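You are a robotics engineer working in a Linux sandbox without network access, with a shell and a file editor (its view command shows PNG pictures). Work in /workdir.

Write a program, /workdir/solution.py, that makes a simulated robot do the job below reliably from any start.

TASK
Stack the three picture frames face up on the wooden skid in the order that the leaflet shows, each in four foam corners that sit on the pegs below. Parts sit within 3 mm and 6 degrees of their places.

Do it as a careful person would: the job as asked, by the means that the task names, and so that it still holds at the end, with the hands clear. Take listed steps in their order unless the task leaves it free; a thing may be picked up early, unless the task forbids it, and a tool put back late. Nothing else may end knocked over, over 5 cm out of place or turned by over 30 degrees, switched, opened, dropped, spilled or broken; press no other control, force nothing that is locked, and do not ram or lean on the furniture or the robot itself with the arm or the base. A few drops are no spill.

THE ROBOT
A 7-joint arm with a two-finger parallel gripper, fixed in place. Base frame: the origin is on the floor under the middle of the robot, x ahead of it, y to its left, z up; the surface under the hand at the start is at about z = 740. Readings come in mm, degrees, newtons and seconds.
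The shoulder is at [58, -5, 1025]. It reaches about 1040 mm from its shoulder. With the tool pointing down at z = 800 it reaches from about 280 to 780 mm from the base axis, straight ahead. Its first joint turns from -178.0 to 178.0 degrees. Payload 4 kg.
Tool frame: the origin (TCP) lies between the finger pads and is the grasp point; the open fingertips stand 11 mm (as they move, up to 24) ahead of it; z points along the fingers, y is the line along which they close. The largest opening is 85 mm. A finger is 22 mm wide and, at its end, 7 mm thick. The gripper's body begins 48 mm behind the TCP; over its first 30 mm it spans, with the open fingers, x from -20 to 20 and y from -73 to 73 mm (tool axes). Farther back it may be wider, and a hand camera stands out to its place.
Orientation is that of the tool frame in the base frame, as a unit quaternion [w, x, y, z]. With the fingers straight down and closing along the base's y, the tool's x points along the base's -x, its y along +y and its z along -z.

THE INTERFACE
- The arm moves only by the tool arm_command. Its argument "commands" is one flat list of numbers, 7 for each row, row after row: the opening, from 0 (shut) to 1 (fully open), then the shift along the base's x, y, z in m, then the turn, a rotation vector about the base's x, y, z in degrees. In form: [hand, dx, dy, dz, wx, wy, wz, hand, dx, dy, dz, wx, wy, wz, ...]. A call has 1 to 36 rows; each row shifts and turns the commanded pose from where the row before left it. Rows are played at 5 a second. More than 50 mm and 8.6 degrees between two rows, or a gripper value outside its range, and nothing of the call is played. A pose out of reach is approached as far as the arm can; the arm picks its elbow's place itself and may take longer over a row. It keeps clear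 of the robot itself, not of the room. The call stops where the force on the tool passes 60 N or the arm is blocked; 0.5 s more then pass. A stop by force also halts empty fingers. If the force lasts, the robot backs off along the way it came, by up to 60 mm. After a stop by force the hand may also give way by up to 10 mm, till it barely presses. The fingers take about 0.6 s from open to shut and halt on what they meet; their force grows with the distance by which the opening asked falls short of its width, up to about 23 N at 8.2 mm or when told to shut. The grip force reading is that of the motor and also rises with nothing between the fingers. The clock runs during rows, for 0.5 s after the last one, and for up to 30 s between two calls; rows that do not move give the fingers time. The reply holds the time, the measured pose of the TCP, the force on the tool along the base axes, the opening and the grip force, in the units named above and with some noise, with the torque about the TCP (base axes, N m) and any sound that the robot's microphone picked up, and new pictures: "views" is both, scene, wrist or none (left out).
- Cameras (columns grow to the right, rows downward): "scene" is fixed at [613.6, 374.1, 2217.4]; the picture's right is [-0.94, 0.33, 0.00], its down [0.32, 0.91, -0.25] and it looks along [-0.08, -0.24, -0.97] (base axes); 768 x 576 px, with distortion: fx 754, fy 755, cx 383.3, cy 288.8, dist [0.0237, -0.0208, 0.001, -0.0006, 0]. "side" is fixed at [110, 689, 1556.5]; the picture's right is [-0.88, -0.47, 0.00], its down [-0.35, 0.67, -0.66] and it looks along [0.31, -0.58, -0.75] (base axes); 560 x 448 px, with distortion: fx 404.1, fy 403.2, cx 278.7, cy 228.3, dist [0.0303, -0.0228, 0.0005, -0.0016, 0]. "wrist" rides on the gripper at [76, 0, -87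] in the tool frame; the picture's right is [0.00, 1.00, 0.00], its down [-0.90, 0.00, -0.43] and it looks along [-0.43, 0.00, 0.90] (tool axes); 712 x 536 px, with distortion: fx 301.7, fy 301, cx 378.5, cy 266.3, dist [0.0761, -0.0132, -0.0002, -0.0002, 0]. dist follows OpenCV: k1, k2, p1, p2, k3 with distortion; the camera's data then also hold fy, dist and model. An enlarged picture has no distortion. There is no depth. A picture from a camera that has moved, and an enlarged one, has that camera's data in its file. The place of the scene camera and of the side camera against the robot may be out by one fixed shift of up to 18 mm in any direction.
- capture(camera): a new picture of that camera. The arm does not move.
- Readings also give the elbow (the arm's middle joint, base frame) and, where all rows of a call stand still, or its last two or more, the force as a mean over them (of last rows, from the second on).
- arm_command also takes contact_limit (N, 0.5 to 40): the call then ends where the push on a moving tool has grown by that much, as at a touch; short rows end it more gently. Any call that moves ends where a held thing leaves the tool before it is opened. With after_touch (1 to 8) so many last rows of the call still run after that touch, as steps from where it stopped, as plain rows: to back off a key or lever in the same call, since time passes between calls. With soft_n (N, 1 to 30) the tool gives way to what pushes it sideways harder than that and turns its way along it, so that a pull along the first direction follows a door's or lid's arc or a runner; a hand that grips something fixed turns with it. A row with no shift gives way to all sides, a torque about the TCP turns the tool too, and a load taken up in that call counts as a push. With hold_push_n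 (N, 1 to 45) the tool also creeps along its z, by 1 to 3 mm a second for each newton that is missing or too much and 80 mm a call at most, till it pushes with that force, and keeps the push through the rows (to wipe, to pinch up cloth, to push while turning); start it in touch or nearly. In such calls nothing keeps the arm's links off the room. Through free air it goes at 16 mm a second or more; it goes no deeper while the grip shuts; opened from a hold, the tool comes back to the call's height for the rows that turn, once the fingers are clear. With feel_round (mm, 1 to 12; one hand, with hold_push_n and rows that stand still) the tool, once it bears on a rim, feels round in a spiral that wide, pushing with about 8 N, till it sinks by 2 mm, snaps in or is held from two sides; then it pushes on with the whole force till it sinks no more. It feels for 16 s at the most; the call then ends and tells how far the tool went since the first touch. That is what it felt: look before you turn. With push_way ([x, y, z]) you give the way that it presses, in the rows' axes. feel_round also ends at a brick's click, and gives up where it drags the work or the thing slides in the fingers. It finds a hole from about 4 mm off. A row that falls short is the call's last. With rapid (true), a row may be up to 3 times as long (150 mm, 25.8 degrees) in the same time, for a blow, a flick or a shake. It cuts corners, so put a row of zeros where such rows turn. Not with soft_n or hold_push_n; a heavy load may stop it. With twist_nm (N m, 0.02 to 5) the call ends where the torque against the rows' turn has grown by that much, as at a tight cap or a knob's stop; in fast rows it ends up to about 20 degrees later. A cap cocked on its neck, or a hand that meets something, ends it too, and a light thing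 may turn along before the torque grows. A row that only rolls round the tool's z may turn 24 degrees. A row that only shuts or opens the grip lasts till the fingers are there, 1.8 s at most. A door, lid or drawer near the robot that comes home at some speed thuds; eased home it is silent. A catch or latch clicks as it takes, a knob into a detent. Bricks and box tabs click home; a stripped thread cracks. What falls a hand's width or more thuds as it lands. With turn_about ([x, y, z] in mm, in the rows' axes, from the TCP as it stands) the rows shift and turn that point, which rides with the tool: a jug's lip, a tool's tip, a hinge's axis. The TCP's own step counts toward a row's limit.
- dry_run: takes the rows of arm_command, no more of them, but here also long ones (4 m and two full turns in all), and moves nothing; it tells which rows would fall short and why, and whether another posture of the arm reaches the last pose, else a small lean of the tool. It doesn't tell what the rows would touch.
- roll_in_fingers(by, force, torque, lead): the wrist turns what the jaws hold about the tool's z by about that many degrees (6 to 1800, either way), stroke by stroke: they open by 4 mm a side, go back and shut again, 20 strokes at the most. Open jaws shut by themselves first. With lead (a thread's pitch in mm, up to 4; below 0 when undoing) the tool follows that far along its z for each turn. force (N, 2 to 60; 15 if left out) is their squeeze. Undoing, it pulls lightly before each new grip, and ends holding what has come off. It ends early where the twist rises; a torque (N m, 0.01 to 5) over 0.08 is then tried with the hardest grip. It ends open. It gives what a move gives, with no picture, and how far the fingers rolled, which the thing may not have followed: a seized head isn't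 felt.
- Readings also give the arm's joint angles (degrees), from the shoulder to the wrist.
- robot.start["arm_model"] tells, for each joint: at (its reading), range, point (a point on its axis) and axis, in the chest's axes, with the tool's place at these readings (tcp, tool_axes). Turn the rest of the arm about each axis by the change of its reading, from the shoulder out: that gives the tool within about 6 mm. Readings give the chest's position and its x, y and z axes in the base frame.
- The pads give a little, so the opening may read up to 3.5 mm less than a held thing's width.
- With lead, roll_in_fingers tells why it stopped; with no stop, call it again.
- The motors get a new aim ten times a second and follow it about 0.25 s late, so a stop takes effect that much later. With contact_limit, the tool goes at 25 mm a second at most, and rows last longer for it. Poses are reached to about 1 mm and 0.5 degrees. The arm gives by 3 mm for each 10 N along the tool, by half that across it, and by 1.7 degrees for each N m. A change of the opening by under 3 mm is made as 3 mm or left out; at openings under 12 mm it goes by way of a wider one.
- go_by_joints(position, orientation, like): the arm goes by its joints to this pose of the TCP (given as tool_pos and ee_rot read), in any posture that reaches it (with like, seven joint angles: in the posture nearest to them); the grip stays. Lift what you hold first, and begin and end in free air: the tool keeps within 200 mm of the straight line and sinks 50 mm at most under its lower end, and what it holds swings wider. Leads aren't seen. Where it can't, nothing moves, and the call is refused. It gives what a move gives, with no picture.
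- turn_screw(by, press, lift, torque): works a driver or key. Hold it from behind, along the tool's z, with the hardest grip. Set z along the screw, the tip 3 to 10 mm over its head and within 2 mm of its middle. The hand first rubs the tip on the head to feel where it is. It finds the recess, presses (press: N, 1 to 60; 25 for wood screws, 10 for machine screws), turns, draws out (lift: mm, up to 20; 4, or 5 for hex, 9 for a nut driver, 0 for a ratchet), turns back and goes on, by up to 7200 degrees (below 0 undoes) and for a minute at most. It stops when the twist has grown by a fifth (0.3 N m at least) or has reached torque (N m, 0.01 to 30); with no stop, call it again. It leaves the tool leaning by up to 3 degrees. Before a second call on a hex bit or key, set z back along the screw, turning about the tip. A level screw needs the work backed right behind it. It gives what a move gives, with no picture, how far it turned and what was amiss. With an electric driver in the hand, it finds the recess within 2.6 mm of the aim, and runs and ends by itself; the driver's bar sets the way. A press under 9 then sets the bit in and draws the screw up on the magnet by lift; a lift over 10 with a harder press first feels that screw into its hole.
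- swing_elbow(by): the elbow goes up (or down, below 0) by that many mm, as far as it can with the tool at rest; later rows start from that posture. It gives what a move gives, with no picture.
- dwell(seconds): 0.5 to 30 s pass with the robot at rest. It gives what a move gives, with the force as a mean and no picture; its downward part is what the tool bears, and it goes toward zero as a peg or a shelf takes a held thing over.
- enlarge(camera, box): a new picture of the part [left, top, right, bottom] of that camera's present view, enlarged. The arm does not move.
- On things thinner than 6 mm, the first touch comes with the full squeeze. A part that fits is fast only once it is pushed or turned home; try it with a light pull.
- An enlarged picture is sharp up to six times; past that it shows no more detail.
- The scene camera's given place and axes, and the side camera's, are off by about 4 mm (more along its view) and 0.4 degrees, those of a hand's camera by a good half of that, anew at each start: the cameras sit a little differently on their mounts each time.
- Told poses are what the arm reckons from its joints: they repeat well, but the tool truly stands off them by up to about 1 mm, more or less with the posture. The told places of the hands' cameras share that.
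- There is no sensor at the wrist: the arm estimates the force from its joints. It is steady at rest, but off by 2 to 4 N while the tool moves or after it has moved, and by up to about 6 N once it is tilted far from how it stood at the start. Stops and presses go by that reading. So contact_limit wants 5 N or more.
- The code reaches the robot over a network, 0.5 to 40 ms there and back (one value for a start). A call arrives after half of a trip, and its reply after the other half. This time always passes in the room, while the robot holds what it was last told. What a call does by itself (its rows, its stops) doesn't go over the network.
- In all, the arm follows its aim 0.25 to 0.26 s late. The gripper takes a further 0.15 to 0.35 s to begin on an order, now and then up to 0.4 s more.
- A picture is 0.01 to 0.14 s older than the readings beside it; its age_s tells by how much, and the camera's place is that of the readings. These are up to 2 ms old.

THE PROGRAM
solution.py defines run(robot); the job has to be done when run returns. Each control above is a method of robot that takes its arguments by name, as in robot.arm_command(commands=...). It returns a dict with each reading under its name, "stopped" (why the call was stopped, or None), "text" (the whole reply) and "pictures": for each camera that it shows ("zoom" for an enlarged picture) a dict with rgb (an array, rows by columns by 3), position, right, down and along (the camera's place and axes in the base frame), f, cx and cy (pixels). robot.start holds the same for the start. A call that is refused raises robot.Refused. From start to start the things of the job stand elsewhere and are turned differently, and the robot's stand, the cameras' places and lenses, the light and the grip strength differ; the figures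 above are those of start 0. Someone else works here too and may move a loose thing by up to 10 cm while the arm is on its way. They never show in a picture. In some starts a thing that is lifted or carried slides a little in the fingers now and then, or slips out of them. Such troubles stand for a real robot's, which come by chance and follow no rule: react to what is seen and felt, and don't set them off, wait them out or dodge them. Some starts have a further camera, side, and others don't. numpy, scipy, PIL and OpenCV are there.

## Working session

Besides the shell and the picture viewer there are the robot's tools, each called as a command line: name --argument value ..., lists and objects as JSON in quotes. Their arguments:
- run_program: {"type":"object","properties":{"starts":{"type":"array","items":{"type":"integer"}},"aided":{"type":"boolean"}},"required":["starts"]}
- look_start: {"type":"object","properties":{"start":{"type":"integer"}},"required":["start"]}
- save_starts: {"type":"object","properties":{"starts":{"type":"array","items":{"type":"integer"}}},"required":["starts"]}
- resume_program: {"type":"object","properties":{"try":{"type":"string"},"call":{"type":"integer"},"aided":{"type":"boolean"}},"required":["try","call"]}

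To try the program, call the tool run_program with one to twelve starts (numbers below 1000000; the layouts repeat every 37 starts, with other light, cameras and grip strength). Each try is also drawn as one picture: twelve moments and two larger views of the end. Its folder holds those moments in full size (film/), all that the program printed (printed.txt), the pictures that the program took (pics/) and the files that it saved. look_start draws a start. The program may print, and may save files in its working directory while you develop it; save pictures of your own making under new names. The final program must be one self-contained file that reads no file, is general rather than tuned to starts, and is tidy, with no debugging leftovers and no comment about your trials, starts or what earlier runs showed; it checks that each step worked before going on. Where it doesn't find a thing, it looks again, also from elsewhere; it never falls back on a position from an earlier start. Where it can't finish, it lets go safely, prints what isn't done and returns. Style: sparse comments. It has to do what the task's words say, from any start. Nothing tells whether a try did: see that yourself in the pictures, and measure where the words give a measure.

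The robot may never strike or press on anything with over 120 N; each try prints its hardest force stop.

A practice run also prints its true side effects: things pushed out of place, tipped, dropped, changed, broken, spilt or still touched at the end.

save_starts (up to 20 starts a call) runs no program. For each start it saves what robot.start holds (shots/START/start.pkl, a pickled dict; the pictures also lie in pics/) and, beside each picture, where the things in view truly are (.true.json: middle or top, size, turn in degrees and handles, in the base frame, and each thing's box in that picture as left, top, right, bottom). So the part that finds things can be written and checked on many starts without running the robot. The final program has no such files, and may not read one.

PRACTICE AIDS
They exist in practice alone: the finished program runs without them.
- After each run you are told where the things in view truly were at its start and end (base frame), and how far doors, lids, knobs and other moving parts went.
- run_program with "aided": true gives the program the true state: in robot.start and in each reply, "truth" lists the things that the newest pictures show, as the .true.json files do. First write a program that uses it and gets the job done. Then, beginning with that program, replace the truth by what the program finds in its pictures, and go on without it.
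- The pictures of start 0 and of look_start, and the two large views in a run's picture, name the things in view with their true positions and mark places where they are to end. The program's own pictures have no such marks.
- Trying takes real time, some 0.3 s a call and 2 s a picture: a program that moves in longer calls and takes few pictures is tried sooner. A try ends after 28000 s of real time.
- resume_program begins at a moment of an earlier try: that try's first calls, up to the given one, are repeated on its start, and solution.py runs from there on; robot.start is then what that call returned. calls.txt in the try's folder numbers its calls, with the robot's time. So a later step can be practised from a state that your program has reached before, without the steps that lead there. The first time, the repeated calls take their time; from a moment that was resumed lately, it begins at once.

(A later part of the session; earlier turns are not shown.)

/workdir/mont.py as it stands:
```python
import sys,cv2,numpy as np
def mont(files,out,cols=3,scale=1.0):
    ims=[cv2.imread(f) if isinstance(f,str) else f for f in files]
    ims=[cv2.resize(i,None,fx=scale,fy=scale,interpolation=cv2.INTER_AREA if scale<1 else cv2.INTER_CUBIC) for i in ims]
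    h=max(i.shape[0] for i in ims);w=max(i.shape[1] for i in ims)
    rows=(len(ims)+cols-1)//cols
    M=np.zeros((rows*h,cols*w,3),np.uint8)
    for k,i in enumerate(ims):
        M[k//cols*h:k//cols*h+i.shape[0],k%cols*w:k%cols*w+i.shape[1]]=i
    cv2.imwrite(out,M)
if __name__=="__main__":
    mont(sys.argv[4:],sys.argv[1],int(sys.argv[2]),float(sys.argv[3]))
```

```bash
cd /workdir; cat src/h_job.py hooks.py dev.py ins.py
```

```text
# ---------------------------------------------------------------- the job

APPROACH, LIFT, HOVER = 70.0, 60.0, 54.0
TOUCH = 6.0
STEEPEST = 58.0

Plan = collections.namedtuple("Plan", "grasp tool slot")


def hover_over(seat, in_hand, shape):
    """The tool pose from which one picture shows both the held part and its seat."""
    tool = seat @ inverse(in_hand)
    return shifted(tool, HOVER * UP - (45 if shape is CORNER else 25) * unit(tool[:3, 0] * [1, 1, 0]))


def turns_needed(shape, T):
    return min(RESTS[shape], key=lambda rest: T[2, :3] @ unit(np.array(rest[0], float)))[1]


def next_rest(shape, in_hand, width):
    """The best side on which the hand can set down a part that it holds like this."""
    for down, turns in RESTS[shape]:
        tool = resting(shape, down, np.zeros(3)) @ inverse(in_hand)
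        if lean_of(tool) <= STEEPEST and apply(tool, hand_shape(round(width)).points)[:, 2].min() > 0:
            return down, turns
    return None, np.inf


class Job(Bench):
    def options(self, thing, slots):
        """Grasps within reach, the best first; a grasp without a slot needs a second one after it."""
        found = []
        turns = turns_needed(*thing.posed)
        for grasp in GRASPS[thing.shape]:
            tool = thing.T @ grasp.tool
            if lean_of(tool) > STEEPEST:
                continue
            cost = strain(tool)
            if cost < np.inf:
                cost += strain(backed(tool, APPROACH)) + strain(shifted(tool, LIFT * UP))
            if cost == np.inf:
                continue
            cost += grasp.cost + lean_of(tool) / 6 + norm(difference(self.arm.tool, tool)[3:]) / 120
            in_hand = inverse(grasp.tool)
            if lean_of(grasp.tool) <= 21:
                for slot in slots:
                    seat = self.stack.T @ slot
                    total = cost + strain(seat @ grasp.tool) + strain(hover_over(seat, in_hand, thing.shape))
                    found.append((total, Plan(grasp, tool, slot)))
            after = next_rest(thing.shape, in_hand, grasp.width)[1]
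            if after < max(turns, 1):
                found.append((cost + 20 + 20 * after, Plan(grasp, tool, None)))
        return [plan for cost, plan in sorted(found, key=lambda item: item[0]) if cost < np.inf]

    def is_clear(self, thing, plan):
        grasp, tool, slot = plan
        wide, shut = hand_shape(round(grasp.opening)).points, hand_shape(round(grasp.width)).points
        if apply(tool, shut)[:, 2].min() < thing.bounds[:, 2].min() + 1.5:
            return False
        if min(self.room(backed(tool, by), wide, self.obstacles()) for by in (0, 25, APPROACH)) < 2.5:
            return False
        if slot is None:
            return True
        seat, others = self.stack.T @ slot, self.obstacles(thing)
        return (self.room(seat @ grasp.tool, wide, others) > 2
                and self.room(hover_over(seat, inverse(grasp.tool), thing.shape), shut, others) > 8)

    def plan(self, thing, slots):
        return next((plan for plan in self.options(thing, slots) if self.is_clear(thing, plan)), None)

    def choose(self, name, slots):
        if not self.named(name):
            self.survey()
        things = sorted(self.named(name), key=lambda thing: (thing.failures, norm(thing.centre - self.stack.centre)))
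        for thing in things:
            plan = self.plan(thing, slots)
            if plan:
                return thing, plan
        self.loose = [thing for thing in self.loose if thing not in things]
        raise Trouble(f"no {name} can be taken")

    def fetch(self, name, slots):
        """Picks up a part; returns the slot that it is held for, if any."""
        thing, plan = self.choose(name, slots)
        thing.failures += 1
        for _ in range(4):
            self.arm.set_opening(plan.grasp.opening)
            self.travel(backed(plan.tool, APPROACH))
            self.scan()
            if thing not in self.loose:
                raise Trouble(f"the {name} is not where it was")
            self.locate(thing)
            plan = self.plan(thing, slots)
            if not plan:
                break
            step = difference(self.arm.tool, backed(plan.tool, APPROACH))
            if norm(step[:3]) < 30 and norm(step[3:]) < 20:
                self.take(thing, plan)
                return plan.slot
        raise Trouble(f"the {name} cannot be taken as it lies")

    def take(self, thing, plan):
        grasp, tool, _ = plan
        self.arm.asked = grasp.opening
        self.move([backed(tool, APPROACH)])
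        self.move([tool], pace=5, contact_limit=TOUCH)
        if norm(difference(self.arm.tool, tool)[:3]) < 5:
            self.arm.set_opening(0)
            if -4.5 < self.arm.opening - grasp.width < 3:
                self.loose.remove(thing)
                self.held, self.grasp, self.in_hand = thing, grasp, inverse(grasp.tool)
                self.move([shifted(self.arm.tool, LIFT * UP)], pace=20)
                return
            self.arm.set_opening(grasp.opening)
        self.move([backed(self.arm.tool, APPROACH)], pace=20)
        raise Trouble(f"the grip on the {thing.name} failed")

    def held_bounds(self):
        return apply(self.arm.tool @ self.in_hand, self.held.shape.vertices)

    def find_seat(self, slot):
        """Measures the held part and what it is to sit on; returns its pose when seated."""
        shape = self.held.shape
        wide = self.arm.look()
        close = wide if shape is FRAME else self.arm.zoom(
            padded(np.vstack([self.held_bounds(), apply(self.stack.T @ slot, shape.vertices)]), 8))
        self.measure_held(close)
        self.measure_stack(wide)
        if shape is FRAME:
            return self.stack.T @ slot
        below = Thing(SKID, pose(), "skid") if slot[2, 3] == 0 else Thing(CORNER, shifted(slot, -CORNER_HEIGHT * UP), "")
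        fit = refine(close, below.shape, self.stack.T @ below.T, (2, 1), (1.5, 1.5, 0.7, 0.2, 0.2, 1),
                     self.screens())
        return (fit.T @ inverse(below.T) if fit.support > 0.4 else self.stack.T) @ slot

    def insert(self, slot):
        """Seats the held part; returns the tool pose from which it was lined up."""
        for _ in range(5):
            hover = hover_over(self.stack.T @ slot, self.in_hand, self.held.shape)
            self.travel(hover)
            seat = self.find_seat(slot)
            step = difference(hover, hover_over(seat, self.in_hand, self.held.shape))
            if norm(step[:3]) > 12 or norm(step[3:]) > 8:
                continue
            if self.press_home(seat):
                return hover, seat
            self.move([shifted(self.arm.tool, UP * (hover - self.arm.tool)[2, 3])], pace=20)
        raise Trouble(f"the {self.held.name} does not go into its place")

    def press_home(self, seat):
        above = 12 if self.held.shape is CORNER else 28
        goal = seat @ inverse(self.in_hand)
        self.move([shifted(goal, HOVER * UP), shifted(goal, above * UP)], pace=20)
        self.arm.settle(shifted(goal, above * UP))
        self.check_hold()
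        slid = self.measure_held(self.arm.zoom(padded(self.held_bounds(), 8)))
        if slid > 3:
            return False
        if slid > 0.8:
            goal = seat @ inverse(self.in_hand)
            self.arm.settle(shifted(goal, above * UP))
        self.move([shifted(self.arm.tool, -UP * ((self.arm.tool - goal)[2, 3] + 3))], pace=3, contact_limit=TOUCH)
        return (self.arm.tool - goal)[2, 3] < 2

    def let_go(self):
        part, self.held = self.held, None
        part.T = self.arm.tool @ self.in_hand
        self.arm.set_opening(self.grasp.opening)
        self.arm.follow([backed(self.arm.tool, HOVER)], pace=15)
        self.loose.append(part)
        return part

    def put(self, slot):
        hover, seat = self.insert(slot)
        part = self.let_go()
        self.move([hover])
        view = self.arm.zoom(padded(apply(seat, part.shape.vertices), 10))
        fit = refine(view, part.shape, seat, (4, 2, 1), (4, 4, 4, 4, 4, 4), self.screens(part))
        off = apply(fit.T, part.shape.vertices) - apply(seat, part.shape.vertices)
        if fit.support < 0.4 or norm(off).max() > 3:
            raise Trouble(f"the {part.name} does not sit in its place")
        self.loose.remove(part)
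        self.add_to_stack(Thing(part.shape, slot, part.name))

    def free_places(self):
        """Spots on the table, well away from everything; the handiest first."""
        hull = ConvexHull(self.ground).equations
        grid = level_grid(self.stack.centre, 24, 25.0).reshape(-1, 3)
        grid = grid[(grid[:, :2] @ hull[:, :2].T + hull[:, 2]).max(axis=1) < -25] + UP * (TABLE + BOARD / 2)
        cost = norm(grid - self.arm.tool[:3, 3]) + 3 * np.abs(norm((grid - SHOULDER)[:, :2]) - 540)
        return [spot for spot in grid[np.argsort(cost)] if clearance(spot[None], self.obstacles(), 100) > 55]

    def resting_place(self):
        shape = self.held.shape
        down = next_rest(shape, self.in_hand, self.grasp.width)[0]
        if down is None:
            down = -(self.arm.tool @ self.in_hand)[2, :3]
        wide = hand_shape(round(self.grasp.opening)).points
        for spot in self.free_places():
            tools = [T @ inverse(self.in_hand)
                     for T in turned(resting(shape, down, spot), range(0, 360, 15), shape.middle)]
            costs = [strain(tool) + strain(shifted(tool, LIFT * UP)) + strain(backed(tool, HOVER))
                     + norm(difference(self.arm.tool, tool)[3:]) / 200 for tool in tools]
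            for index in np.argsort(costs)[:6]:
                tool = tools[index]
                if (costs[index] < 2 and clearance(apply(tool @ self.in_hand, shape.points), self.obstacles()) > 25
                        and min(self.room(backed(tool, by), wide, self.obstacles()) for by in (0, HOVER)) > 10):
                    return tool
        raise Trouble("there is no free place on the table")

    def set_down(self):
        """Puts the held part on a free spot."""
        for _ in range(3):
            tool = self.resting_place()
            self.travel(shifted(tool, LIFT * UP))
            known = len(self.loose)
            self.scan()
            if self.measure_held(self.arm.look()) < 4 and len(self.loose) <= known:
                break
        self.move([shifted(tool, -8 * UP)], pace=5, contact_limit=TOUCH)
        self.let_go().failures = -1

    def fill(self, name, slots):
        """Gets one part into its place, whatever goes wrong on the way."""
        for _ in range(12):
            try:
                if self.held:
                    self.set_down()
                slot = self.fetch(name, slots)
                if slot is not None:
                    return self.put(slot)
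            except Dropped as trouble:
                print(f"Looking again: {trouble}.")
                self.held = None
                self.arm.set_opening(WIDE_OPEN)
                self.survey()
            except Trouble as trouble:
                print(f"Trying again: {trouble}.")
        raise Trouble(f"a {name} could not be placed")

    def work(self):
        here = bearing(self.arm.tool[:3, 3])
        self.arm.follow([shifted(self.arm.tool, UP * max(0, 1070 - self.arm.tool[2, 3]))])
        self.arm.go_by_joints(self.arm.viewpoint(at_bearing(here, 480, TABLE), at_bearing(here, 480, 1150), here + 90))
        self.survey()
        if not self.stack:
            raise Trouble("the skid was not found")
        order = self.read_leaflet()
        self.calibrate()
        for level, colour in enumerate(order):
            for slot in corner_slots(level):
                self.fill("corner", [slot])
            self.fill(colour, turned(frame_slot(level), (0, 180)))
        centre = self.stack.centre
        self.look_from(centre, [centre + UP * 330])


def run(robot):
    job = Job(Arm(robot))
    try:
        job.work()
        print("Done.")
    except Trouble as trouble:
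        print(f"Not done: {trouble}.")


# ================================================================ DEV HOOKS
import time, pickle, traceback, sys
np.set_printoptions(suppress=True, precision=1, linewidth=200)
_log = None
_S = {"n": 0, "arm": None, "calls": 0, "t0": time.time(), "clock": 0}
def L(*a):
    global _log
    if _log is None: _log = open("log.txt", "w")
    print(f"[{_S['calls']:3d} {_S['clock']:6.1f} {time.process_time():5.0f}]", *a, file=_log, flush=True)
def ps(T): return f"{T[:3,3]} yaw {heading(T[:,0]):.1f} tilt {tilt_of(T):.1f}"
class _Robot:
    def __init__(s, r): s.r = r; s.start = r.start; s.Refused = r.Refused
    def __getattr__(s, name):
        f = getattr(s.r, name)
        def call(**k):
            try: out = f(**k)
            except s.r.Refused as e:
                L("REFUSED", name, e); raise
            _S["calls"] += 1; _S["clock"] = out.get("clock", _S["clock"])
            if name not in ("capture", "enlarge"):
                extra = [l for l in out["text"].split("\n") if l and not any(l.startswith(x) for x in ("clock", "tool_pos", "ee_rot", "contact_f", "wrist_t", "opening", "grip_f", "joint a", "elbow", "chest", "mean f"))]
                L("  .", name[:5], len(k.get("commands", [])) // 7, np.array(out["tool_pos"]), "F", out["contact_force"], "op", out["opening"], np.array(out["joint angles"]).round().astype(int), " | ".join(extra)[:170])
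            return out
        return call
_view_of = Arm.view_of
def view_of(s, picture):
    v = _view_of(s, picture); _S["n"] += 1; v.n = _S["n"]
    pic = {k: x for k, x in picture.items() if k != "rgb"}
    pic["png"] = cv2.imencode(".png", v.rgb, [cv2.IMWRITE_PNG_COMPRESSION, 3])[1] if SAVE_PNG else cv2.imencode(".jpg", v.rgb, [cv2.IMWRITE_JPEG_QUALITY, 95, cv2.IMWRITE_JPEG_SAMPLING_FACTOR, cv2.IMWRITE_JPEG_SAMPLING_FACTOR_444])[1]
    j = _S.get("job")
    st = dict(loose=[(t.name, t.T) for t in j.loose], placed=[(t.name, t.T) for t in j.placed], stack=j.stack and j.stack.T, leaflet=j.leaflet and j.leaflet.T, held=j.held and j.held.name, in_hand=j.in_hand, width=j.grasp and j.grasp.width)
    pickle.dump(dict(pic=pic, camera=v.camera, tool=s.tool, opening=s.opening, mount=s.mount, state=st, call=_S["calls"]), open(f"v{v.n:03d}.pkl", "wb"))
    return v
Arm.view_of = view_of
SAVE_PNG = False
_refine = refine
def refine(view, shape, T, *a, **k):
    F = _refine(view, shape, T, *a, **k)
    who = sys._getframe(1).f_code.co_name
    if who not in ("<listcomp>", "<genexpr>", "best_fit"):
        L("   fit", who, "v", view.n, f"sup {F.support:.2f} share {F.share:.2f}", ps(F.T), "d", difference(T, F.T))
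    return F
_best_fit = best_fit
def best_fit(view, shape, guesses, *a, **k):
    F = _best_fit(view, shape, guesses, *a, **k)
    L("   best", sys._getframe(1).f_code.co_name, "v", view.n, f"sup {F.support:.2f} share {F.share:.2f}", ps(F.T))
    return F
_fit_mount = fit_mount
def fit_mount(views, tools, mount, skid):
    r = _fit_mount(views, tools, mount, skid); L("   mount", np.round(difference(mount, r[0]), 2).tolist(), ps(r[1]), round(r[2], 2)); return r
def _show(x):
    if isinstance(x, Thing): return f"<{x.name} {ps(x.T)}>"
    if isinstance(x, Plan): return f"<plan w{x.grasp.width} o{x.grasp.opening} c{x.grasp.cost:.1f} lean {lean_of(x.tool):.0f} roll {to_polar(x.tool)[3]:.0f} slot {None if x.slot is None else x.slot[:3,3]}>"
    if isinstance(x, np.ndarray): return ps(x) if x.shape == (4, 4) else str(x)
    if isinstance(x, (list, tuple)): return "[" + ", ".join(_show(y) for y in x[:3]) + "]"
    if isinstance(x, View): return f"v{x.n}"
    return str(x)
def _wrap(cls, name):
    f = getattr(cls, name)
    def g(s, *a, **k):
        L(">", name, *[_show(x) for x in a])
        try: r = f(s, *a, **k)
        except Trouble as e:
            L("! TROUBLE in", name, e); raise
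        if r is not None: L("<", name, _show(r))
        if name in ("scan", "survey"): L("  missing", dict(s.missing()))
        return r
    setattr(cls, name, g)
for _n in "survey scan calibrate read_leaflet fill choose take put set_down press_home let_go inspect find_stack recover look_for".split():
    if hasattr(Job, _n): _wrap(Job, _n)
_init = Job.__init__
def init(s, *a):
    _init(s, *a); _S["job"] = s
Job.__init__ = init
_run = run
def run(robot):
    try: _run(_Robot(robot))
    except Exception:
        L(traceback.format_exc()); print(traceback.format_exc()[-1500:])
    print("calls", _S["calls"], "clock", _S["clock"], "cpu", round(time.process_time()), "real", round(time.time() - _S["t0"]))
import pickle,glob,sys,json,time
for f in sorted(glob.glob('/workdir/src/*.py')): exec(compile(open(f).read(),f,'exec'))
from mont import mont
np.set_printoptions(suppress=True,precision=2,linewidth=200)
def truth(s):
    T={}
    for f in glob.glob(f'/workdir/shots/{s}/pics/*.true.json'):
        for t in json.load(open(f))['things']: T[(t['name'],tuple(t['centre']))]=t
    return list(T.values())
def load(f,op=85):
    p=pickle.load(open(f,'rb')); return View(p,told_camera(p),[(hand_shape(op),pose(p['R'],p['tool_pos']))])
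def shape_of(n): return CORNER if n=='corner' else FRAME
def lv(run,n):
    d=pickle.load(open(f'/workdir/runs/{run}/v{n:03d}.pkl','rb')); p=d['pic']; p['rgb']=cv2.imdecode(p['png'],1)
    v=View(p,d['camera'],[(hand_shape(round(d['opening'])),d['tool'])]); v.d=d; v.tool=d['tool']; v.st=d['state']; v.n=n; return v
def bench(v):
    class A: pass
    a=A(); a.tool=v.tool; a.opening=v.d['opening']; a.mount=v.d['mount']; a.look=lambda: v; a.zoom=lambda p: v
    a.viewpoint=lambda *x: Arm.viewpoint(a,*x)
    b=Job(a); st=v.st
    b.loose=[Thing(shape_of(n),T,n) for n,T in st['loose']]
    if st['stack'] is not None: b.stack=Thing(SKID,st['stack'],'skid')
    if st['leaflet'] is not None: b.leaflet=Thing(LEAFLET,st['leaflet'],'leaflet')
    for n,T in st['placed']: b.add_to_stack(Thing(shape_of(n),T,n))
    if st['held']: b.held=Thing(shape_of(st['held']),None,st['held']); b.in_hand=st['in_hand']; b.grasp=Grasp(inverse(b.in_hand),st['width'],st['width']+16,0)
    return b
def dots(im,view,P,col,sc=1,r=1.5):
    for (u,v) in view.project(P): cv2.circle(im,(int(((u+.5)*sc-.5)*16),int(((v+.5)*sc-.5)*16)),int(r*16),col,-1,cv2.LINE_AA,4)
def draw(view,shape,T,others=(),sc=1,im=None,r=1.2):
    if im is None: im=cv2.resize(view.rgb[:,:,::-1],None,fx=sc,fy=sc,interpolation=cv2.INTER_CUBIC)
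    m=EdgeMatch(view,shape,T,1.5,others); P,_,_,tr=m.pair(T,.5)
    dots(im,view,P[tr>.3],(255,0,0),sc,r); dots(im,view,P[tr<=.3],(0,0,255),sc,r)
    return im
def show(run,ns,out='/workdir/v/a.png',cols=3,scale=.8,over=True):
    ims=[]
    for n in ns:
        v=lv(run,n); b=bench(v); im=v.rgb[:,:,::-1].copy()
        if over:
            for t in [*b.loose,b.stack]:
                if t: draw(v,t.shape,t.T,b.screens(t),im=im)
            if b.held: draw(v,b.held.shape,v.tool@b.in_hand,im=im)
        cv2.putText(im,f'{n} call {v.d["call"]}',(5,20),0,.7,(255,0,255),2); ims.append(im)
    mont(ims,out,cols,scale)
if __name__=='__main__':
    a=sys.argv[1:]; over='-r' not in a; a=[x for x in a if x!='-r']
    show(a[0],[int(x) for x in a[1:]],over=over,cols=3 if len(a)-1 not in (2,4) else 2)
from dev import *
import re
def nums(s): return np.array([float(x) for x in re.findall(r'-?\d+\.?\d*',s)])
for run in sys.argv[1:]:
    lines=open(f'runs/{run}/log.txt').read().split('\n')
    for i,l in enumerate(lines):
        if '> press_home' in l: seat=nums(l.split('press_home')[1])[:3]
        if 'fit measure_held' in l: n=int(l.split(' v ')[1].split()[0]); held=nums(l[l.index('[',10):])[:3]
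        if '< press_home' in l:
            v=lv(run,n); 
            if v.st['held']!='corner': continue
            R=v.tool[:3,:3]; ih=v.st['in_hand']; end=nums([x for x in lines[:i] if ' . ' in x][-1].split('[')[2])[:3]
            at=held+end-v.tool[:3,3]
            s=f"v{n} in-hand {ih[:3,3].round(1)} lean {lean_of(v.tool):.0f} {l.split()[-1]:5s} at-seat(tool axes) {((at-seat)@R).round(1)}"
            if 'True' in l:
                m=[x for x in lines[i:] if 'fit put' in x][0]; fin=nums(m[m.index('[',10):])[:3]; s+=f" final-seat {((fin-seat)@R).round(1)} at-final {((at-fin)@R).round(1)}"
            print(s)
```

```bash
cd /workdir; cat t6.py; python3 ins.py 005_start0; ls runs; grep -c . runs/005_start0/log.txt; ls runs/005_start0 | head -20; ls runs/005_start0/v*.pkl | wc -l
```

```text
from dev import *
# fit held / free corners with extra freedom: scale along x,y,z of the corner, and a uniform inset
def fit(v,T,others=()):
    par=np.zeros(3)
    base=CORNER.points.copy(); 
    for it in range(3):
        m=EdgeMatch(v,CORNER,T,1.5,others); loc=m.local.copy()
        for sp in (.6,.5,.4,.3,.3):
            m.local=loc*(1+par/48)
            P,N,r,tr=m.pair(T,sp)
            J=np.c_[pose_slopes(P,N,T),(N@T[:3,:3])*loc/48]
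            W=J.T*tr*m.weights/.3**2
            S=np.diag([1e-3]*6+[.01,.01,100])
            d=np.linalg.solve(W@J+S,-W@r-S@np.r_[np.zeros(6),par]); T=nudged(T,d[:6]); par+=d[6:]
    return T,par,np.sqrt((tr*r*r).sum()/tr.sum())
run='005_start0'
for n in (17,29,35,41,47,58,64,70,77,88,107,117,126):
    v=lv(run,n); T0=refine(v,CORNER,v.tool@v.st['in_hand'],(2,1),(6,2,6,2,8,2),axes=v.tool[:3,:3]).T
    T,par,rms=fit(v,T0); ih=inverse(v.tool)@T
    print(n,'closing along','xy'[int(abs(ih[1,1])>.7)],par,round(rms,3),(T-T0)[:3,3]@v.tool[:3,:3])
for n in (14,32,30,36,42,48,59,65):
    v=lv(run,n); c=v.eye+v.camera[:3,2]*0; b=bench(v)
    t=min(b.named('corner'),key=lambda t:norm(v.project(t.centre)-[356,268]))
    T0=best_fit(v,CORNER,[t.T],8,2.0).T; T,par,rms=fit(v,T0); print(n,'free',par,round(rms,3),(T-T0)[:3,3]@v.tool[:3,:3])
ims=[]
for n in (29,41):
    v=lv(run,n); T0=refine(v,CORNER,v.tool@v.st['in_hand'],(2,1),(6,2,6,2,8,2),axes=v.tool[:3,:3]).T
    ims.append(draw(v,CORNER,T0,sc=1.4,r=1))
mont(ims,'v/a.png',2,1)
v17 in-hand [-13.9  -1.1  28.9] lean 1 False at-seat(tool axes) [ 0.  -0.6 -5.1]
v20 in-hand [-14.1  -1.1  28.8] lean 1 False at-seat(tool axes) [ 0.1 -0.2 -5. ]
v23 in-hand [-14.1  -1.   28.9] lean 1 False at-seat(tool axes) [-0.7  0.4 -4.4]
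v26 in-hand [-14.3  -0.7  28.5] lean 3 False at-seat(tool axes) [ 1.2  0.9 -5. ]
v29 in-hand [-14.2  -1.2  28.3] lean 3 True  at-seat(tool axes) [-0.6 -0.1  2.1] final-seat [1.1 0.3 0.8] at-final [-1.7 -0.5  1.3]
v35 in-hand [-15.5   0.   27.6] lean 1 True  at-seat(tool axes) [-0.7  0.4  0. ] final-seat [0.3 0.2 0.1] at-final [-1.   0.2 -0.1]
v41 in-hand [13.9 -0.7 30. ] lean 1 True  at-seat(tool axes) [-1.1  0.3  0.1] final-seat [ 0.4  0.4 -0.2] at-final [-1.5 -0.   0.3]
v47 in-hand [-14.8  -0.4  28.5] lean 1 True  at-seat(tool axes) [-0.3  0.   0.5] final-seat [ 0.2  0.3 -0.1] at-final [-0.5 -0.3  0.6]
v58 in-hand [11.8 -0.3 28.3] lean 1 True  at-seat(tool axes) [-0.3  0.8  1. ] final-seat [ 1.2  0.5 -0.1] at-final [-1.5  0.4  1.1]
v64 in-hand [-13.9   0.8  27.7] lean 1 True  at-seat(tool axes) [ 0.2 -0.7  1. ] final-seat [ 1.  -0.5  0.3] at-final [-0.8 -0.2  0.7]
v70 in-hand [14.9  0.8 28.7] lean 0 True  at-seat(tool axes) [ 0.5 -0.2  1.3] final-seat [ 0.9 -0.3  1. ] at-final [-0.4  0.1  0.3]
v77 in-hand [12.7  0.2 29.1] lean 1 True  at-seat(tool axes) [-0.   0.1  1.7] final-seat [0.7 0.6 0.9] at-final [-0.7 -0.5  0.8]
v88 in-hand [10.9  1.3 28.1] lean 2 True  at-seat(tool axes) [-0.1  1.3 -0. ] final-seat [ 1.   0.8 -0.2] at-final [-1.2  0.6  0.2]
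v95 in-hand [-10.2   0.6  31.2] lean 10 False at-seat(tool axes) [-0.5 -0.4 -6. ]
v98 in-hand [-10.3   0.5  30.7] lean 10 False at-seat(tool axes) [-0.5  0.1 -6.3]
v101 in-hand [-10.4   0.6  30.6] lean 9 False at-seat(tool axes) [-0.   0.2 -5.6]
v104 in-hand [-10.2   0.3  30.2] lean 8 False at-seat(tool axes) [-0.3  0.3 -6. ]
v107 in-hand [-10.6   0.6  30.2] lean 8 True  at-seat(tool axes) [-0.4  0.   0.4] final-seat [ 0.3 -0.4 -0.3] at-final [-0.7  0.4  0.6]
v117 in-hand [13.  -0.8 28.8] lean 1 True  at-seat(tool axes) [-0.5 -0.5  2.1] final-seat [1.3 0.1 1.1] at-final [-1.8 -0.6  1. ]
v123 in-hand [13.8 -0.2 28.6] lean 1 False at-seat(tool axes) [ 0.6  1.  -3.7]
v126 in-hand [13.7 -0.2 28.7] lean 2 True  at-seat(tool axes) [-0.4 -0.4  2.1] final-seat [ 0.6 -0.1  1.5] at-final [-1.  -0.4  0.6]
002_start0
003_start0
004_start0
004_start1
004_start10
004_start11
004_start2
004_start3
004_start4
004_start5
004_start6
004_start7
004_start8
004_start9
005_start0
658
calls.txt
film
film.png
log.txt
pics
printed.txt
solution.py
v001.pkl
v002.pkl
v003.pkl
v004.pkl
v005.pkl
v006.pkl
v007.pkl
v008.pkl
v009.pkl
v010.pkl
v011.pkl
v012.pkl
v013.pkl
132
```

```bash
cd /workdir; sed -n 1,130p runs/005_start0/log.txt | cut -c1-230
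```

```text
[  1    1.3     1]   . arm_c 4 [ 425.  -258.2 1070.3] F [-0.7, 1.1, 0.6] op 85.1 [ -20   19   22   80   -7   83 -138] joints allow a turn about the tool's z of: [40.0, -360.0]
[  2   14.2     1]   . go_by 0 [ 418.5 -326.1 1051.9] F [-1.2, 0.5, -0.8] op 85.1 [-50  26  -2  73  -9  84 104] 
[  2   14.2     1] > survey
[  3   15.7     1]   . arm_c 5 [ 337.  -396.1 1051.9] F [-0.5, 0.9, 1.0] op 85.1 [-60  26   2  73 -11  84 106] joints allow a turn about the tool's z of: [320.0, -80.0]
[  3   15.7     1] > scan
[  4   15.7     2]    fit find_corners v 1 sup 0.68 share 0.73 [ 491.3 -493.8  741.8] yaw 101.9 tilt 1.7 d [ 0.1 -0.9 -1.2 -0.3 -1.7  1.9]
[  4   15.7     2]    fit find_corners v 1 sup 0.73 share 0.57 [ 357.3 -260.7  744.9] yaw -9.0 tilt 0.9 d [0.1 0.2 1.9 0.3 0.8 1. ]
[  4   15.7     2]    fit find_corners v 1 sup 0.53 share 0.57 [ 316.5 -377.9  746.1] yaw -99.9 tilt 2.2 d [-0.7  1.   3.1 -0.7  2.1  0.1]
[  4   15.7     2]    fit find_corners v 1 sup 0.66 share 0.71 [ 366.5 -155.9  744. ] yaw -41.4 tilt 0.5 d [-0.7 -1.   1.   0.5 -0.2 -1.4]
[  4   15.7     3]    fit find_corners v 1 sup 0.72 share 0.51 [ 509.4 -246.5  743.3] yaw -92.9 tilt 0.5 d [ 0.2 -1.6  0.3  0.2 -0.4 -2.9]
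[  4   15.7     3]    fit find_corners v 1 sup 0.71 share 0.64 [ 430.  -244.1  743.2] yaw -90.5 tilt 2.7 d [ 0.8 -1.2  0.2  0.1 -2.7 -0.5]
[  4   15.7     3]   missing {'skid': 1, 'black': 1, 'red': 1, 'gold': 1, 'corner': 6}
[  5   20.1     3]   . arm_c 8 [ 152.  -475.2 1051.8] F [-0.1, 1.2, -1.0] op 85.1 [-77  26  13  73 -15  85 109] joints allow a turn about the tool's z of: [320.0, -70.0]
[  5   20.1     3] > scan
[  6   20.1     5]   missing {'skid': 1, 'black': 1, 'red': 1, 'gold': 1, 'corner': 6}
[  7   26.2     5]   . arm_c 15 [ 475.3 -249.2 1052.1] F [-1.7, 1.9, 2.1] op 85.1 [-40  26  -5  73  -8  83 103] joints allow a turn about the tool's z of: [320.0, -80.0]
[  7   26.2     5] > scan
[  8   26.2     7]    fit find_corners v 3 sup 0.68 share 0.71 [ 683.6 -425.   741.1] yaw -30.9 tilt 0.6 d [-0.1 -1.6 -1.9 -0.6 -0.3 -0.9]
[  8   26.2     7]    fit find_corners v 3 sup 0.62 share 0.63 [ 596.8 -294.1  744.6] yaw -13.5 tilt 1.5 d [ 1.1 -0.7  1.6 -1.1 -1.  -3.5]
[  8   26.2     7]    fit find_corners v 3 sup 0.63 share 0.69 [323.5 -59.7 740.8] yaw 119.2 tilt 0.5 d [-0.2 -0.3 -2.2  0.3  0.5 -0.8]
[  8   26.2     7]    fit find_corners v 3 sup 0.52 share 0.52 [ 475.5 -165.3  743.1] yaw -79.3 tilt 2.2 d [-0.2  0.1  0.1  2.  -0.9  0.7]
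[  8   26.2     8]   missing {'skid': 1, 'black': 1, 'red': 1, 'gold': 1, 'corner': 2}
[  9   30.6     8]   . arm_c 8 [ 539.8  -58.8 1052. ] F [-1.4, 1.8, 1.2] op 85.1 [-22  26 -14  73  -4  83  99] joints allow a turn about the tool's z of: [320.0, -120.0]
[  9   30.6     8] > scan
[ 10   30.6     8]    fit wide_search v 4 sup 0.77 share 0.96 [468.6  16.2 766.8] yaw 87.7 tilt 0.1 d [ 0.   0.8 -0.2  0.1  0.1  0.7]
[ 11   30.6     8]    fit find_skid v 5 sup 0.86 share 0.96 [469.2  15.5 767.2] yaw 87.7 tilt 0.2 d [ 0.6 -0.6  0.5  0.1 -0.  -0. ]
[ 11   30.6    10]    fit find_corners v 4 sup 0.62 share 0.71 [331.5  90.8 743. ] yaw 53.3 tilt 1.0 d [-1.1  0.4 -0.  -0.6  0.8  3.3]
[ 11   30.6    10]    fit find_corners v 4 sup 0.66 share 0.58 [616.7  36.  742.6] yaw -174.3 tilt 2.9 d [ 2.1 -0.4 -0.4  0.2 -2.9  5.7]
[ 11   30.6    10]   missing {'black': 1, 'red': 1, 'gold': 1}
[ 12   35.4    10]   . arm_c 8 [ 522.9  141.  1051.7] F [0.1, 0.1, -0.7] op 85.1 [ -3  28 -23  72   0  83  97] joints allow a turn about the tool's z of: [320.0, -120.0]
[ 13   36.9    10]   . go_by 0 [ 522.9  141.2 1052.1] F [2.5, 1.9, -0.4] op 85.1 [  9  26  -2  73  -9  83 104] 
[ 13   36.9    10] > scan
[ 14   36.9    11]    fit wide_search v 6 sup 0.76 share 0.85 [381.9 246.4 746.9] yaw 2.7 tilt 0.4 d [ 0.2  1.3  0.9  0.2 -0.4 -0.3]
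[ 14   36.9    11]    fit wide_search v 6 sup 0.59 share 0.87 [381.8 246.  745.6] yaw -178.1 tilt 1.8 d [-2.9  3.9 -0.4  1.6  0.8  4.9]
[ 14   36.9    12]   missing {'red': 1, 'gold': 1}
[ 15   41.0    12]   . arm_c 8 [ 424.9  317.7 1051.4] F [-0.4, 0.1, 1.5] op 85.1 [ 28  26 -12  73  -4  83 100] joints allow a turn about the tool's z of: [320.0, -120.0]
[ 15   41.0    12] > scan
[ 16   41.0    13]    fit wide_search v 7 sup 0.73 share 0.88 [382.2 245.8 746.5] yaw 2.8 tilt 0.4 d [ 1.1 -0.2  0.5  0.4  0.  -0.2]
[ 16   41.0    13]    fit wide_search v 7 sup 0.72 share 0.79 [567.2 389.5 747.4] yaw 18.5 tilt 0.3 d [ 0.1 -0.5  1.4  0.   0.3  0.5]
[ 16   41.0    13]    fit wide_search v 7 sup 0.74 share 0.84 [381.1 433.9 744.2] yaw 86.3 tilt 0.6 d [ 0.  -1.1 -1.8  0.5 -0.2 -0.7]
[ 16   41.0    13]    fit wide_search v 7 sup 0.72 share 0.88 [382.2 246.  746.7] yaw -177.2 tilt 0.5 d [-1.9 -0.   0.7 -0.5 -0.   5.8]
[ 16   41.0    15]   missing {}
[ 16   41.0    15]   missing {}
[ 16   41.0    15] > read_leaflet
[ 17   46.9    15]   . arm_c 15 [ 506.7  -43.2 1145.4] F [-0.4, 0.0, -1.0] op 85.1 [-14  -8  11 116 -46  40 149] joints allow a turn about the tool's z of: [330.0, -30.0]
[ 18   46.9    15]    fit read_leaflet v 8 sup 0.85 share 0.75 [693.3  59.5 741.5] yaw 2.9 tilt 0.1 d [-0.2 -3.   1.5  0.1 -0.1  0.7]
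[ 19   46.9    15] < read_leaflet [black, red, gold]
[ 19   46.9    15] > calibrate
[ 20   49.4    15]   . arm_c 9 [471.7 -43.6 998.8] F [0.9, 1.7, 1.8] op 85.1 [ -7  18   8  94 -13  71 112] joints allow a turn about the tool's z of: [340.0, -70.0]
[ 22   53.2    15]   . arm_c 16 [410.3  13.3 999.5] F [-0.2, 2.2, -0.9] op 85.1 [ 15   2  13 115  -1  53   1] joints allow a turn about the tool's z of: [170.0, -170.0]
[ 24   57.1    15]   . arm_c 17 [466.4  74.6 999.3] F [-1.5, 1.0, 0.6] op 85.1 [  34   19   23   94    3   70 -102] joints allow a turn about the tool's z of: [140.0, -340.0]
[ 25   58.8    15]   . go_by 0 [466.2  74.7 999.4] F [0.0, 0.5, 1.4] op 85.1 [  19   18    1   94   10   70 -109] 
[ 26   58.8    15]    mount [0.15, -0.22, 0.75, 0.02, 0.01, -0.0] [468.8  15.8 767. ] yaw 87.8 tilt 0.0 0.8
[ 26   58.8    15] < calibrate True
[ 26   58.8    15] > fill corner [[-71.8 -51.8   0. ] yaw 0.0 tilt 0.0]
[ 26   58.8    15] > choose corner [[-71.8 -51.8   0. ] yaw 0.0 tilt 0.0]
[ 26   58.8    15] < choose [<corner [616.7  36.  742.6] yaw -174.3 tilt 2.9>, <plan w48.0 o64.0 c0.0 lean 3 roll 2 slot [-71.8 -51.8   0. ]>]
[ 27   60.8    15]   . arm_c 4 [466.2  74.7 999.3] F [0.2, 0.5, 1.3] op 64.1 [  19   18    1   94   10   70 -109] joints allow a turn about the tool's z of: [70.0, -340.0]
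[ 28   64.7    15]   . arm_c 17 [625.8  36.8 840.7] F [0.1, 1.1, 0.3] op 64.1 [ -8  46 -22  79  19  55 -12] joints allow a turn about the tool's z of: [220.0, -210.0]
[ 29   66.4    15]   . go_by 0 [625.3  36.6 840.9] F [-0.2, 2.8, 0.2] op 64.4 [ 4 44  0 80  0 53  2] 
[ 29   66.4    15] > scan
[ 30   66.4    16]   missing {}
[ 31   66.4    16]    best locate v 14 sup 0.79 share 0.60 [615.3  35.8 739.6] yaw -174.1 tilt 0.3
[ 31   66.4    16] > take <corner [615.3  35.8 739.6] yaw -174.1 tilt 0.3> <plan w48.0 o64.0 c0.0 lean 0 roll 2 slot [-71.8 -51.8   0. ]>
[ 32   68.3    16]   . arm_c 2 [630.1  37.6 837.3] F [-1.4, 2.2, 2.6] op 64.1 [ 4 47  0 76  0 58  2] joints allow a turn about the tool's z of: [210.0, -210.0]
[ 33   71.8    16]   . arm_c 15 [628.2  38.2 767.2] F [-0.7, 2.0, 2.2] op 64.1 [ 4 52  0 78  0 50  2] joints allow a turn about the tool's z of: [210.0, -210.0]
[ 34   73.7    16]   . arm_c 4 [628.1  38.2 767.4] F [-1.1, 1.9, 1.8] op 46.8 [ 4 52  0 78  0 50  2] joints allow a turn about the tool's z of: [210.0, -210.0]
[ 35   75.2    16]   . arm_c 5 [628.6  37.8 827.3] F [-1.3, 1.7, -1.4] op 46.8 [ 4 47  0 76  0 57  2] joints allow a turn about the tool's z of: [210.0, -210.0]
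[ 35   75.2    16] > put [-71.8 -51.8   0. ] yaw 0.0 tilt 0.0
[ 36   79.0    16]   . arm_c 16 [519.  -27.  850.7] F [-0.2, 1.9, 0.3] op 46.8 [ 14  35  26 101 -20  49 -70] joints allow a turn about the tool's z of: [140.0, -320.0]
[ 37   80.8    16]   . go_by 0 [519.2 -27.4 851. ] F [-1.4, 1.5, 0.7] op 46.8 [ -3  33   2 100  -2  47 -87] 
[ 39   80.8    16]    fit measure_held v 16 sup 0.73 share 0.50 [520.8 -13.4 822.2] yaw 88.1 tilt 0.9 d [ 1.1 -0.1 -0.6 -0.2 -0.9  0.2]
[ 39   80.8    16]    fit measure_stack v 15 sup 0.75 share 0.62 [469.2  15.3 767.5] yaw 87.7 tilt 0.0 d [ 0.4 -0.5  0.5 -0.  -0.  -0.1]
[ 39   80.8    16]    fit find_seat v 16 sup 0.77 share 0.46 [469.1  15.2 767.5] yaw 87.7 tilt 0.1 d [-0.2 -0.1  0.1  0.1 -0.1 -0. ]
[ 39   80.8    16] > press_home [518.  -58.6 767.5] yaw 87.7 tilt 0.1
[ 40   82.8    16]   . arm_c 7 [516.5 -72.1 807.8] F [-0.6, 0.7, 1.7] op 46.8 [ -8  38   2 101  -2  41 -81] joints allow a turn about the tool's z of: [150.0, -310.0]
[ 41   83.7    16]   . arm_c 2 [516.2 -71.8 808.8] F [0.0, 1.4, 2.3] op 46.8 [ -8  38   2 101  -2  42 -82] joints allow a turn about the tool's z of: [150.0, -310.0]
[ 42   84.6    16]   . arm_c 2 [516.7 -73.2 807.7] F [-0.2, 1.3, 3.0] op 46.8 [ -8  38   2 100  -2  42 -81] joints allow a turn about the tool's z of: [150.0, -310.0]
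[ 43   85.5    16]   . arm_c 2 [517.2 -72.3 808.9] F [0.1, 1.2, 3.4] op 46.8 [ -8  38   2 101  -2  41 -81] joints allow a turn about the tool's z of: [150.0, -310.0]
[ 44   85.5    16]    fit measure_held v 17 sup 0.72 share 0.48 [518.5 -58.4 780. ] yaw 87.7 tilt 0.9 d [-0.3 -0.2 -0.2  0.2 -0.1 -0. ]
[ 45   87.2    16]   . arm_c 7 [517.3 -72.6 801.5] F [0.6, 1.5, 2.7] op 46.8 [ -8  39   2 101  -3  40 -81] joints allow a turn about the tool's z of: [150.0, -310.0] | stopped in row 6: the force on the tool changed by as much as 
[ 45   87.2    16] < press_home False
[ 46   88.5    16]   . arm_c 4 [517.1 -72.5 849.4] F [0.1, 0.6, -0.6] op 46.8 [ -8  34   3  99  -3  48 -81] joints allow a turn about the tool's z of: [150.0, -310.0]
[ 47   89.6    16]   . arm_c 3 [519.  -27.3 850.5] F [-0.4, 3.4, 0.2] op 46.8 [ -1  34   3  99  -2  48 -87] joints allow a turn about the tool's z of: [140.0, -320.0]
[ 49   89.6    16]    fit measure_held v 19 sup 0.70 share 0.50 [520.1 -13.3 821.7] yaw 87.7 tilt 0.4 d [ 0.3  0.4  0.3 -0.2  0.2 -0. ]
[ 49   89.6    16]    fit measure_stack v 18 sup 0.75 share 0.61 [469.1  15.4 767.7] yaw 87.8 tilt 0.1 d [-0.2  0.1  0.2 -0.  -0.   0. ]
[ 49   89.6    16]    fit find_seat v 19 sup 0.77 share 0.48 [468.9  15.4 767.8] yaw 87.8 tilt 0.1 d [-0.1 -0.1  0.1  0.1 -0.  -0. ]
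[ 49   89.6    16] > press_home [517.9 -58.4 767.8] yaw 87.8 tilt 0.1
[ 50   91.6    16]   . arm_c 7 [517.  -72.4 808.5] F [0.3, 2.6, 2.2] op 46.8 [ -7  38   4 101  -3  42 -81] joints allow a turn about the tool's z of: [150.0, -310.0]
[ 51   92.5    16]   . arm_c 2 [516.9 -72.6 808.6] F [-0.4, 2.2, 1.9] op 46.8 [ -7  38   3 101  -4  42 -80] joints allow a turn about the tool's z of: [150.0, -310.0]
[ 52   92.5    16]    fit measure_held v 20 sup 0.71 share 0.50 [518.2 -58.5 779.8] yaw 87.7 tilt 0.1 d [-0.1 -0.2 -0.2 -0.2  0.2  0.1]
[ 53   94.2    16]   . arm_c 7 [516.8 -72.7 801.6] F [-0.2, 3.6, 0.3] op 46.8 [ -7  39   3 101  -4  41 -80] joints allow a turn about the tool's z of: [150.0, -310.0] | stopped in row 6: the force on the tool changed by as much as
[ 53   94.2    16] < press_home False
[ 54   95.5    16]   . arm_c 4 [516.6 -72.  850.7] F [0.2, 2.6, 0.9] op 46.8 [ -7  34   4  99  -4  48 -80] joints allow a turn about the tool's z of: [150.0, -310.0]
[ 55   96.7    16]   . arm_c 3 [518.8 -27.8 850.5] F [0.6, 1.2, -0.4] op 46.8 [ -1  34   4 100  -4  48 -85] joints allow a turn about the tool's z of: [140.0, -320.0]
[ 57   96.7    17]    fit measure_held v 22 sup 0.71 share 0.50 [520.  -13.5 821.7] yaw 88.2 tilt 0.0 d [ 0.   0.2  0.1  0.  -0.   0. ]
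[ 57   96.7    17]    fit measure_stack v 21 sup 0.75 share 0.61 [469.3  15.6 767.5] yaw 87.7 tilt 0.1 d [ 0.2  0.2 -0.2 -0.  -0.  -0.1]
[ 57   96.7    17]    fit find_seat v 22 sup 0.77 share 0.46 [469.1  15.4 767.6] yaw 87.7 tilt 0.1 d [-0.2 -0.1  0.1  0.1 -0.1  0. ]
[ 57   96.7    17] > press_home [518.  -58.4 767.7] yaw 87.7 tilt 0.1
[ 58   98.7    17]   . arm_c 7 [516.5 -73.1 808.5] F [-1.3, 1.4, 1.7] op 46.8 [ -6  38   4 101  -4  42 -79] joints allow a turn about the tool's z of: [150.0, -310.0]
[ 59   99.6    17]   . arm_c 2 [516.9 -72.3 808.5] F [-1.0, 0.6, 1.5] op 46.8 [ -6  38   5 101  -5  42 -80] joints allow a turn about the tool's z of: [150.0, -310.0]
[ 60   99.6    17]    fit measure_held v 23 sup 0.71 share 0.50 [518.3 -57.9 779.9] yaw 87.4 tilt 0.3 d [ 0.   0.2  0.2  0.3 -0.2  0.1]
[ 61  101.3    17]   . arm_c 7 [516.3 -72.1 800.7] F [0.1, 2.6, -0.2] op 46.8 [ -7  39   4 102  -5  40 -79] joints allow a turn about the tool's z of: [150.0, -310.0] | stopped in row 6: the force on the tool changed by as much as
[ 61  101.3    17] < press_home False
[ 62  102.6    17]   . arm_c 4 [517.1 -72.3 851.4] F [0.9, 1.5, -0.6] op 46.8 [ -6  34   5  99  -5  48 -79] joints allow a turn about the tool's z of: [150.0, -310.0]
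[ 63  103.8    17]   . arm_c 3 [518.9 -27.5 850. ] F [0.1, -0.8, 0.2] op 46.8 [  0  34   6 100  -4  48 -86] joints allow a turn about the tool's z of: [140.0, -320.0]
[ 65  103.8    17]    fit measure_held v 25 sup 0.70 share 0.45 [520.  -13.3 821.5] yaw 87.0 tilt 2.1 d [-0.3  0.   0.2  2.3 -0.4 -0.7]
[ 65  103.8    17]    fit measure_stack v 24 sup 0.76 share 0.61 [468.6  15.5 767.3] yaw 87.6 tilt 0.1 d [-0.7 -0.1 -0.2 -0.  -0.  -0.1]
[ 65  103.8    17]    fit find_seat v 25 sup 0.78 share 0.45 [468.5  15.4 767.4] yaw 87.6 tilt 0.1 d [-0.1 -0.1  0.1  0.1 -0.1  0. ]
[ 65  103.8    17] > press_home [517.3 -58.4 767.5] yaw 87.6 tilt 0.1
[ 66  105.8    17]   . arm_c 7 [516.4 -72.  808.3] F [0.9, 1.3, 1.5] op 46.8 [ -3  38   7 101  -3  42 -82] joints allow a turn about the tool's z of: [150.0, -310.0]
[ 67  105.8    17]    fit measure_held v 26 sup 0.70 share 0.50 [517.5 -58.9 779.5] yaw 87.8 tilt 0.6 d [ 0.5 -0.   0.2 -0.4  0.2  0.5]
[ 68  106.7    17]   . arm_c 2 [515.4 -71.7 808.4] F [0.8, 1.8, 0.3] op 46.8 [ -3  38   7 102  -4  41 -81] joints allow a turn about the tool's z of: [150.0, -320.0]
[ 69  107.6    17]   . arm_c 2 [516.8 -70.9 808.1] F [1.4, 1.7, 0.0] op 46.8 [ -3  38   7 101  -4  41 -81] joints allow a turn about the tool's z of: [150.0, -320.0]
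[ 70  108.5    17]   . arm_c 2 [515.4 -71.8 808.2] F [0.7, 2.2, 0.4] op 46.8 [ -4  38   7 101  -4  42 -81] joints allow a turn about the tool's z of: [150.0, -320.0]
[ 71  110.0    17]   . arm_c 6 [515.4 -72.5 801.4] F [1.3, 0.9, 0.8] op 46.8 [ -4  39   7 101  -4  41 -81] joints allow a turn about the tool's z of: [140.0, -320.0] | stopped in row 5: the force on the tool changed by as much as 
[ 71  110.0    17] < press_home False
[ 72  111.3    17]   . arm_c 4 [515.6 -71.9 850.5] F [-0.4, 1.4, 0.3] op 46.8 [ -3  34   8  99  -4  48 -81] joints allow a turn about the tool's z of: [150.0, -310.0]
[ 73  112.4    17]   . arm_c 3 [517.1 -26.7 849.2] F [-1.7, 0.5, -1.0] op 46.8 [  3  34   8 100  -3  47 -87] joints allow a turn about the tool's z of: [140.0, -320.0]
[ 75  112.4    17]    fit measure_held v 28 sup 0.71 share 0.50 [518.5 -13.6 820.3] yaw 87.5 tilt 0.4 d [ 0.  -0.1 -0.1  0.8  0.2 -0.2]
[ 75  112.4    17]    fit measure_stack v 27 sup 0.77 share 0.61 [469.   15.5 767.3] yaw 87.6 tilt 0.1 d [ 0.4  0.   0.  -0.   0.  -0. ]
[ 75  112.4    17]    fit find_seat v 28 sup 0.80 share 0.48 [468.9  15.4 767.5] yaw 87.6 tilt 0.1 d [-0.1 -0.1  0.2  0.  -0.1  0. ]
[ 75  112.4    17] > press_home [517.7 -58.5 767.7] yaw 87.6 tilt 0.1
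[ 76  114.4    17]   . arm_c 7 [517.3 -71.8 809.1] F [-2.3, 1.5, -1.2] op 46.8 [ -2  38   8 101  -4  42 -81] joints allow a turn about the tool's z of: [150.0, -320.0]
[ 77  115.3    17]   . arm_c 2 [515.7 -71.6 808.6] F [-1.2, 1.2, 0.3] op 46.8 [ -2  38   8 102  -4  41 -81] joints allow a turn about the tool's z of: [150.0, -320.0]
[ 78  116.2    17]   . arm_c 2 [515.8 -71.4 808.6] F [-1.2, 1.2, 0.4] op 46.8 [ -2  38   8 102  -4  41 -81] joints allow a turn about the tool's z of: [150.0, -320.0]
[ 79  116.2    17]    fit measure_held v 29 sup 0.70 share 0.50 [517.1 -58.5 779.8] yaw 88.2 tilt 0.6 d [-0.2  0.1  0.1 -0.5 -0.2  0.4]
[ 80  118.0    17]   . arm_c 6 [516.5 -70.9 794.4] F [-0.6, 1.5, 0.9] op 46.8 [ -2  40   8 102  -4  39 -81] joints allow a turn about the tool's z of: [140.0, -320.0]
[ 80  118.0    17] < press_home True
[ 80  118.0    17] > let_go
```

```bash
cd /workdir; python3 t6.py; python3 dev.py 005_start0 1 7 8 16 17 52 -r
```

```text
17 closing along y [-0.74 -1.41 -0.  ] 0.113 [ 1.5   0.2  -1.62]
29 closing along y [-1.14 -1.74 -0.  ] 0.114 [ 1.9   0.3  -2.09]
35 closing along x [-1.89 -0.72 -0.  ] 0.117 [ 1.2   0.26 -1.45]
41 closing along y [-1.6 -2.4 -0. ] 0.12 [ 2.13 -0.52 -3.27]
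47 closing along x [-1.11  0.07 -0.  ] 0.14 [ 0.53 -0.07 -0.57]
58 closing along y [ 0.06 -1.   -0.  ] 0.138 [ 0.8   0.1  -1.08]
64 closing along y [-0.23 -1.24 -0.  ] 0.123 [ 0.94 -0.15 -0.96]
70 closing along x [-2.17 -1.36 -0.  ] 0.099 [ 1.65 -0.19 -2.5 ]
77 closing along x [-2.26 -1.57 -0.  ] 0.111 [ 2.04  0.21 -3.18]
88 closing along y [-1.95 -2.65 -0.  ] 0.146 [ 2.59 -0.67 -3.49]
107 closing along y [-0.53 -1.12 -0.  ] 0.084 [ 1.01 -0.11 -1.14]
117 closing along y [-0.5  -1.59 -0.  ] 0.118 [ 1.65 -0.24 -1.88]
126 closing along x [-2.72 -2.25 -0.  ] 0.114 [ 2.72  0.48 -4.2 ]
14 free [-2.02 -1.66 -0.  ] 0.106 [ 2.96  0.04 -5.83]
32 free [-1.16 -1.39 -0.  ] 0.076 [ 2.06 -0.02 -3.95]
30 free [-1.69 -1.71 -0.  ] 0.092 [ 1.49  0.2  -5.05]
36 free [-1.96 -1.96 -0.  ] 0.077 [ 1.61 -0.17 -5.7 ]
42 free [-2.76 -3.2  -0.  ] 0.17 [ 1.38 -0.91 -8.95]
48 free [-1.88 -1.85 -0.  ] 0.098 [ 1.55 -0.18 -5.43]
59 free [-1.79 -1.83 -0.  ] 0.056 [ 0.53 -0.16 -5.19]
65 free [-0.89 -0.83 -0.  ] 0.083 [ 0.7   0.07 -2.49]
```

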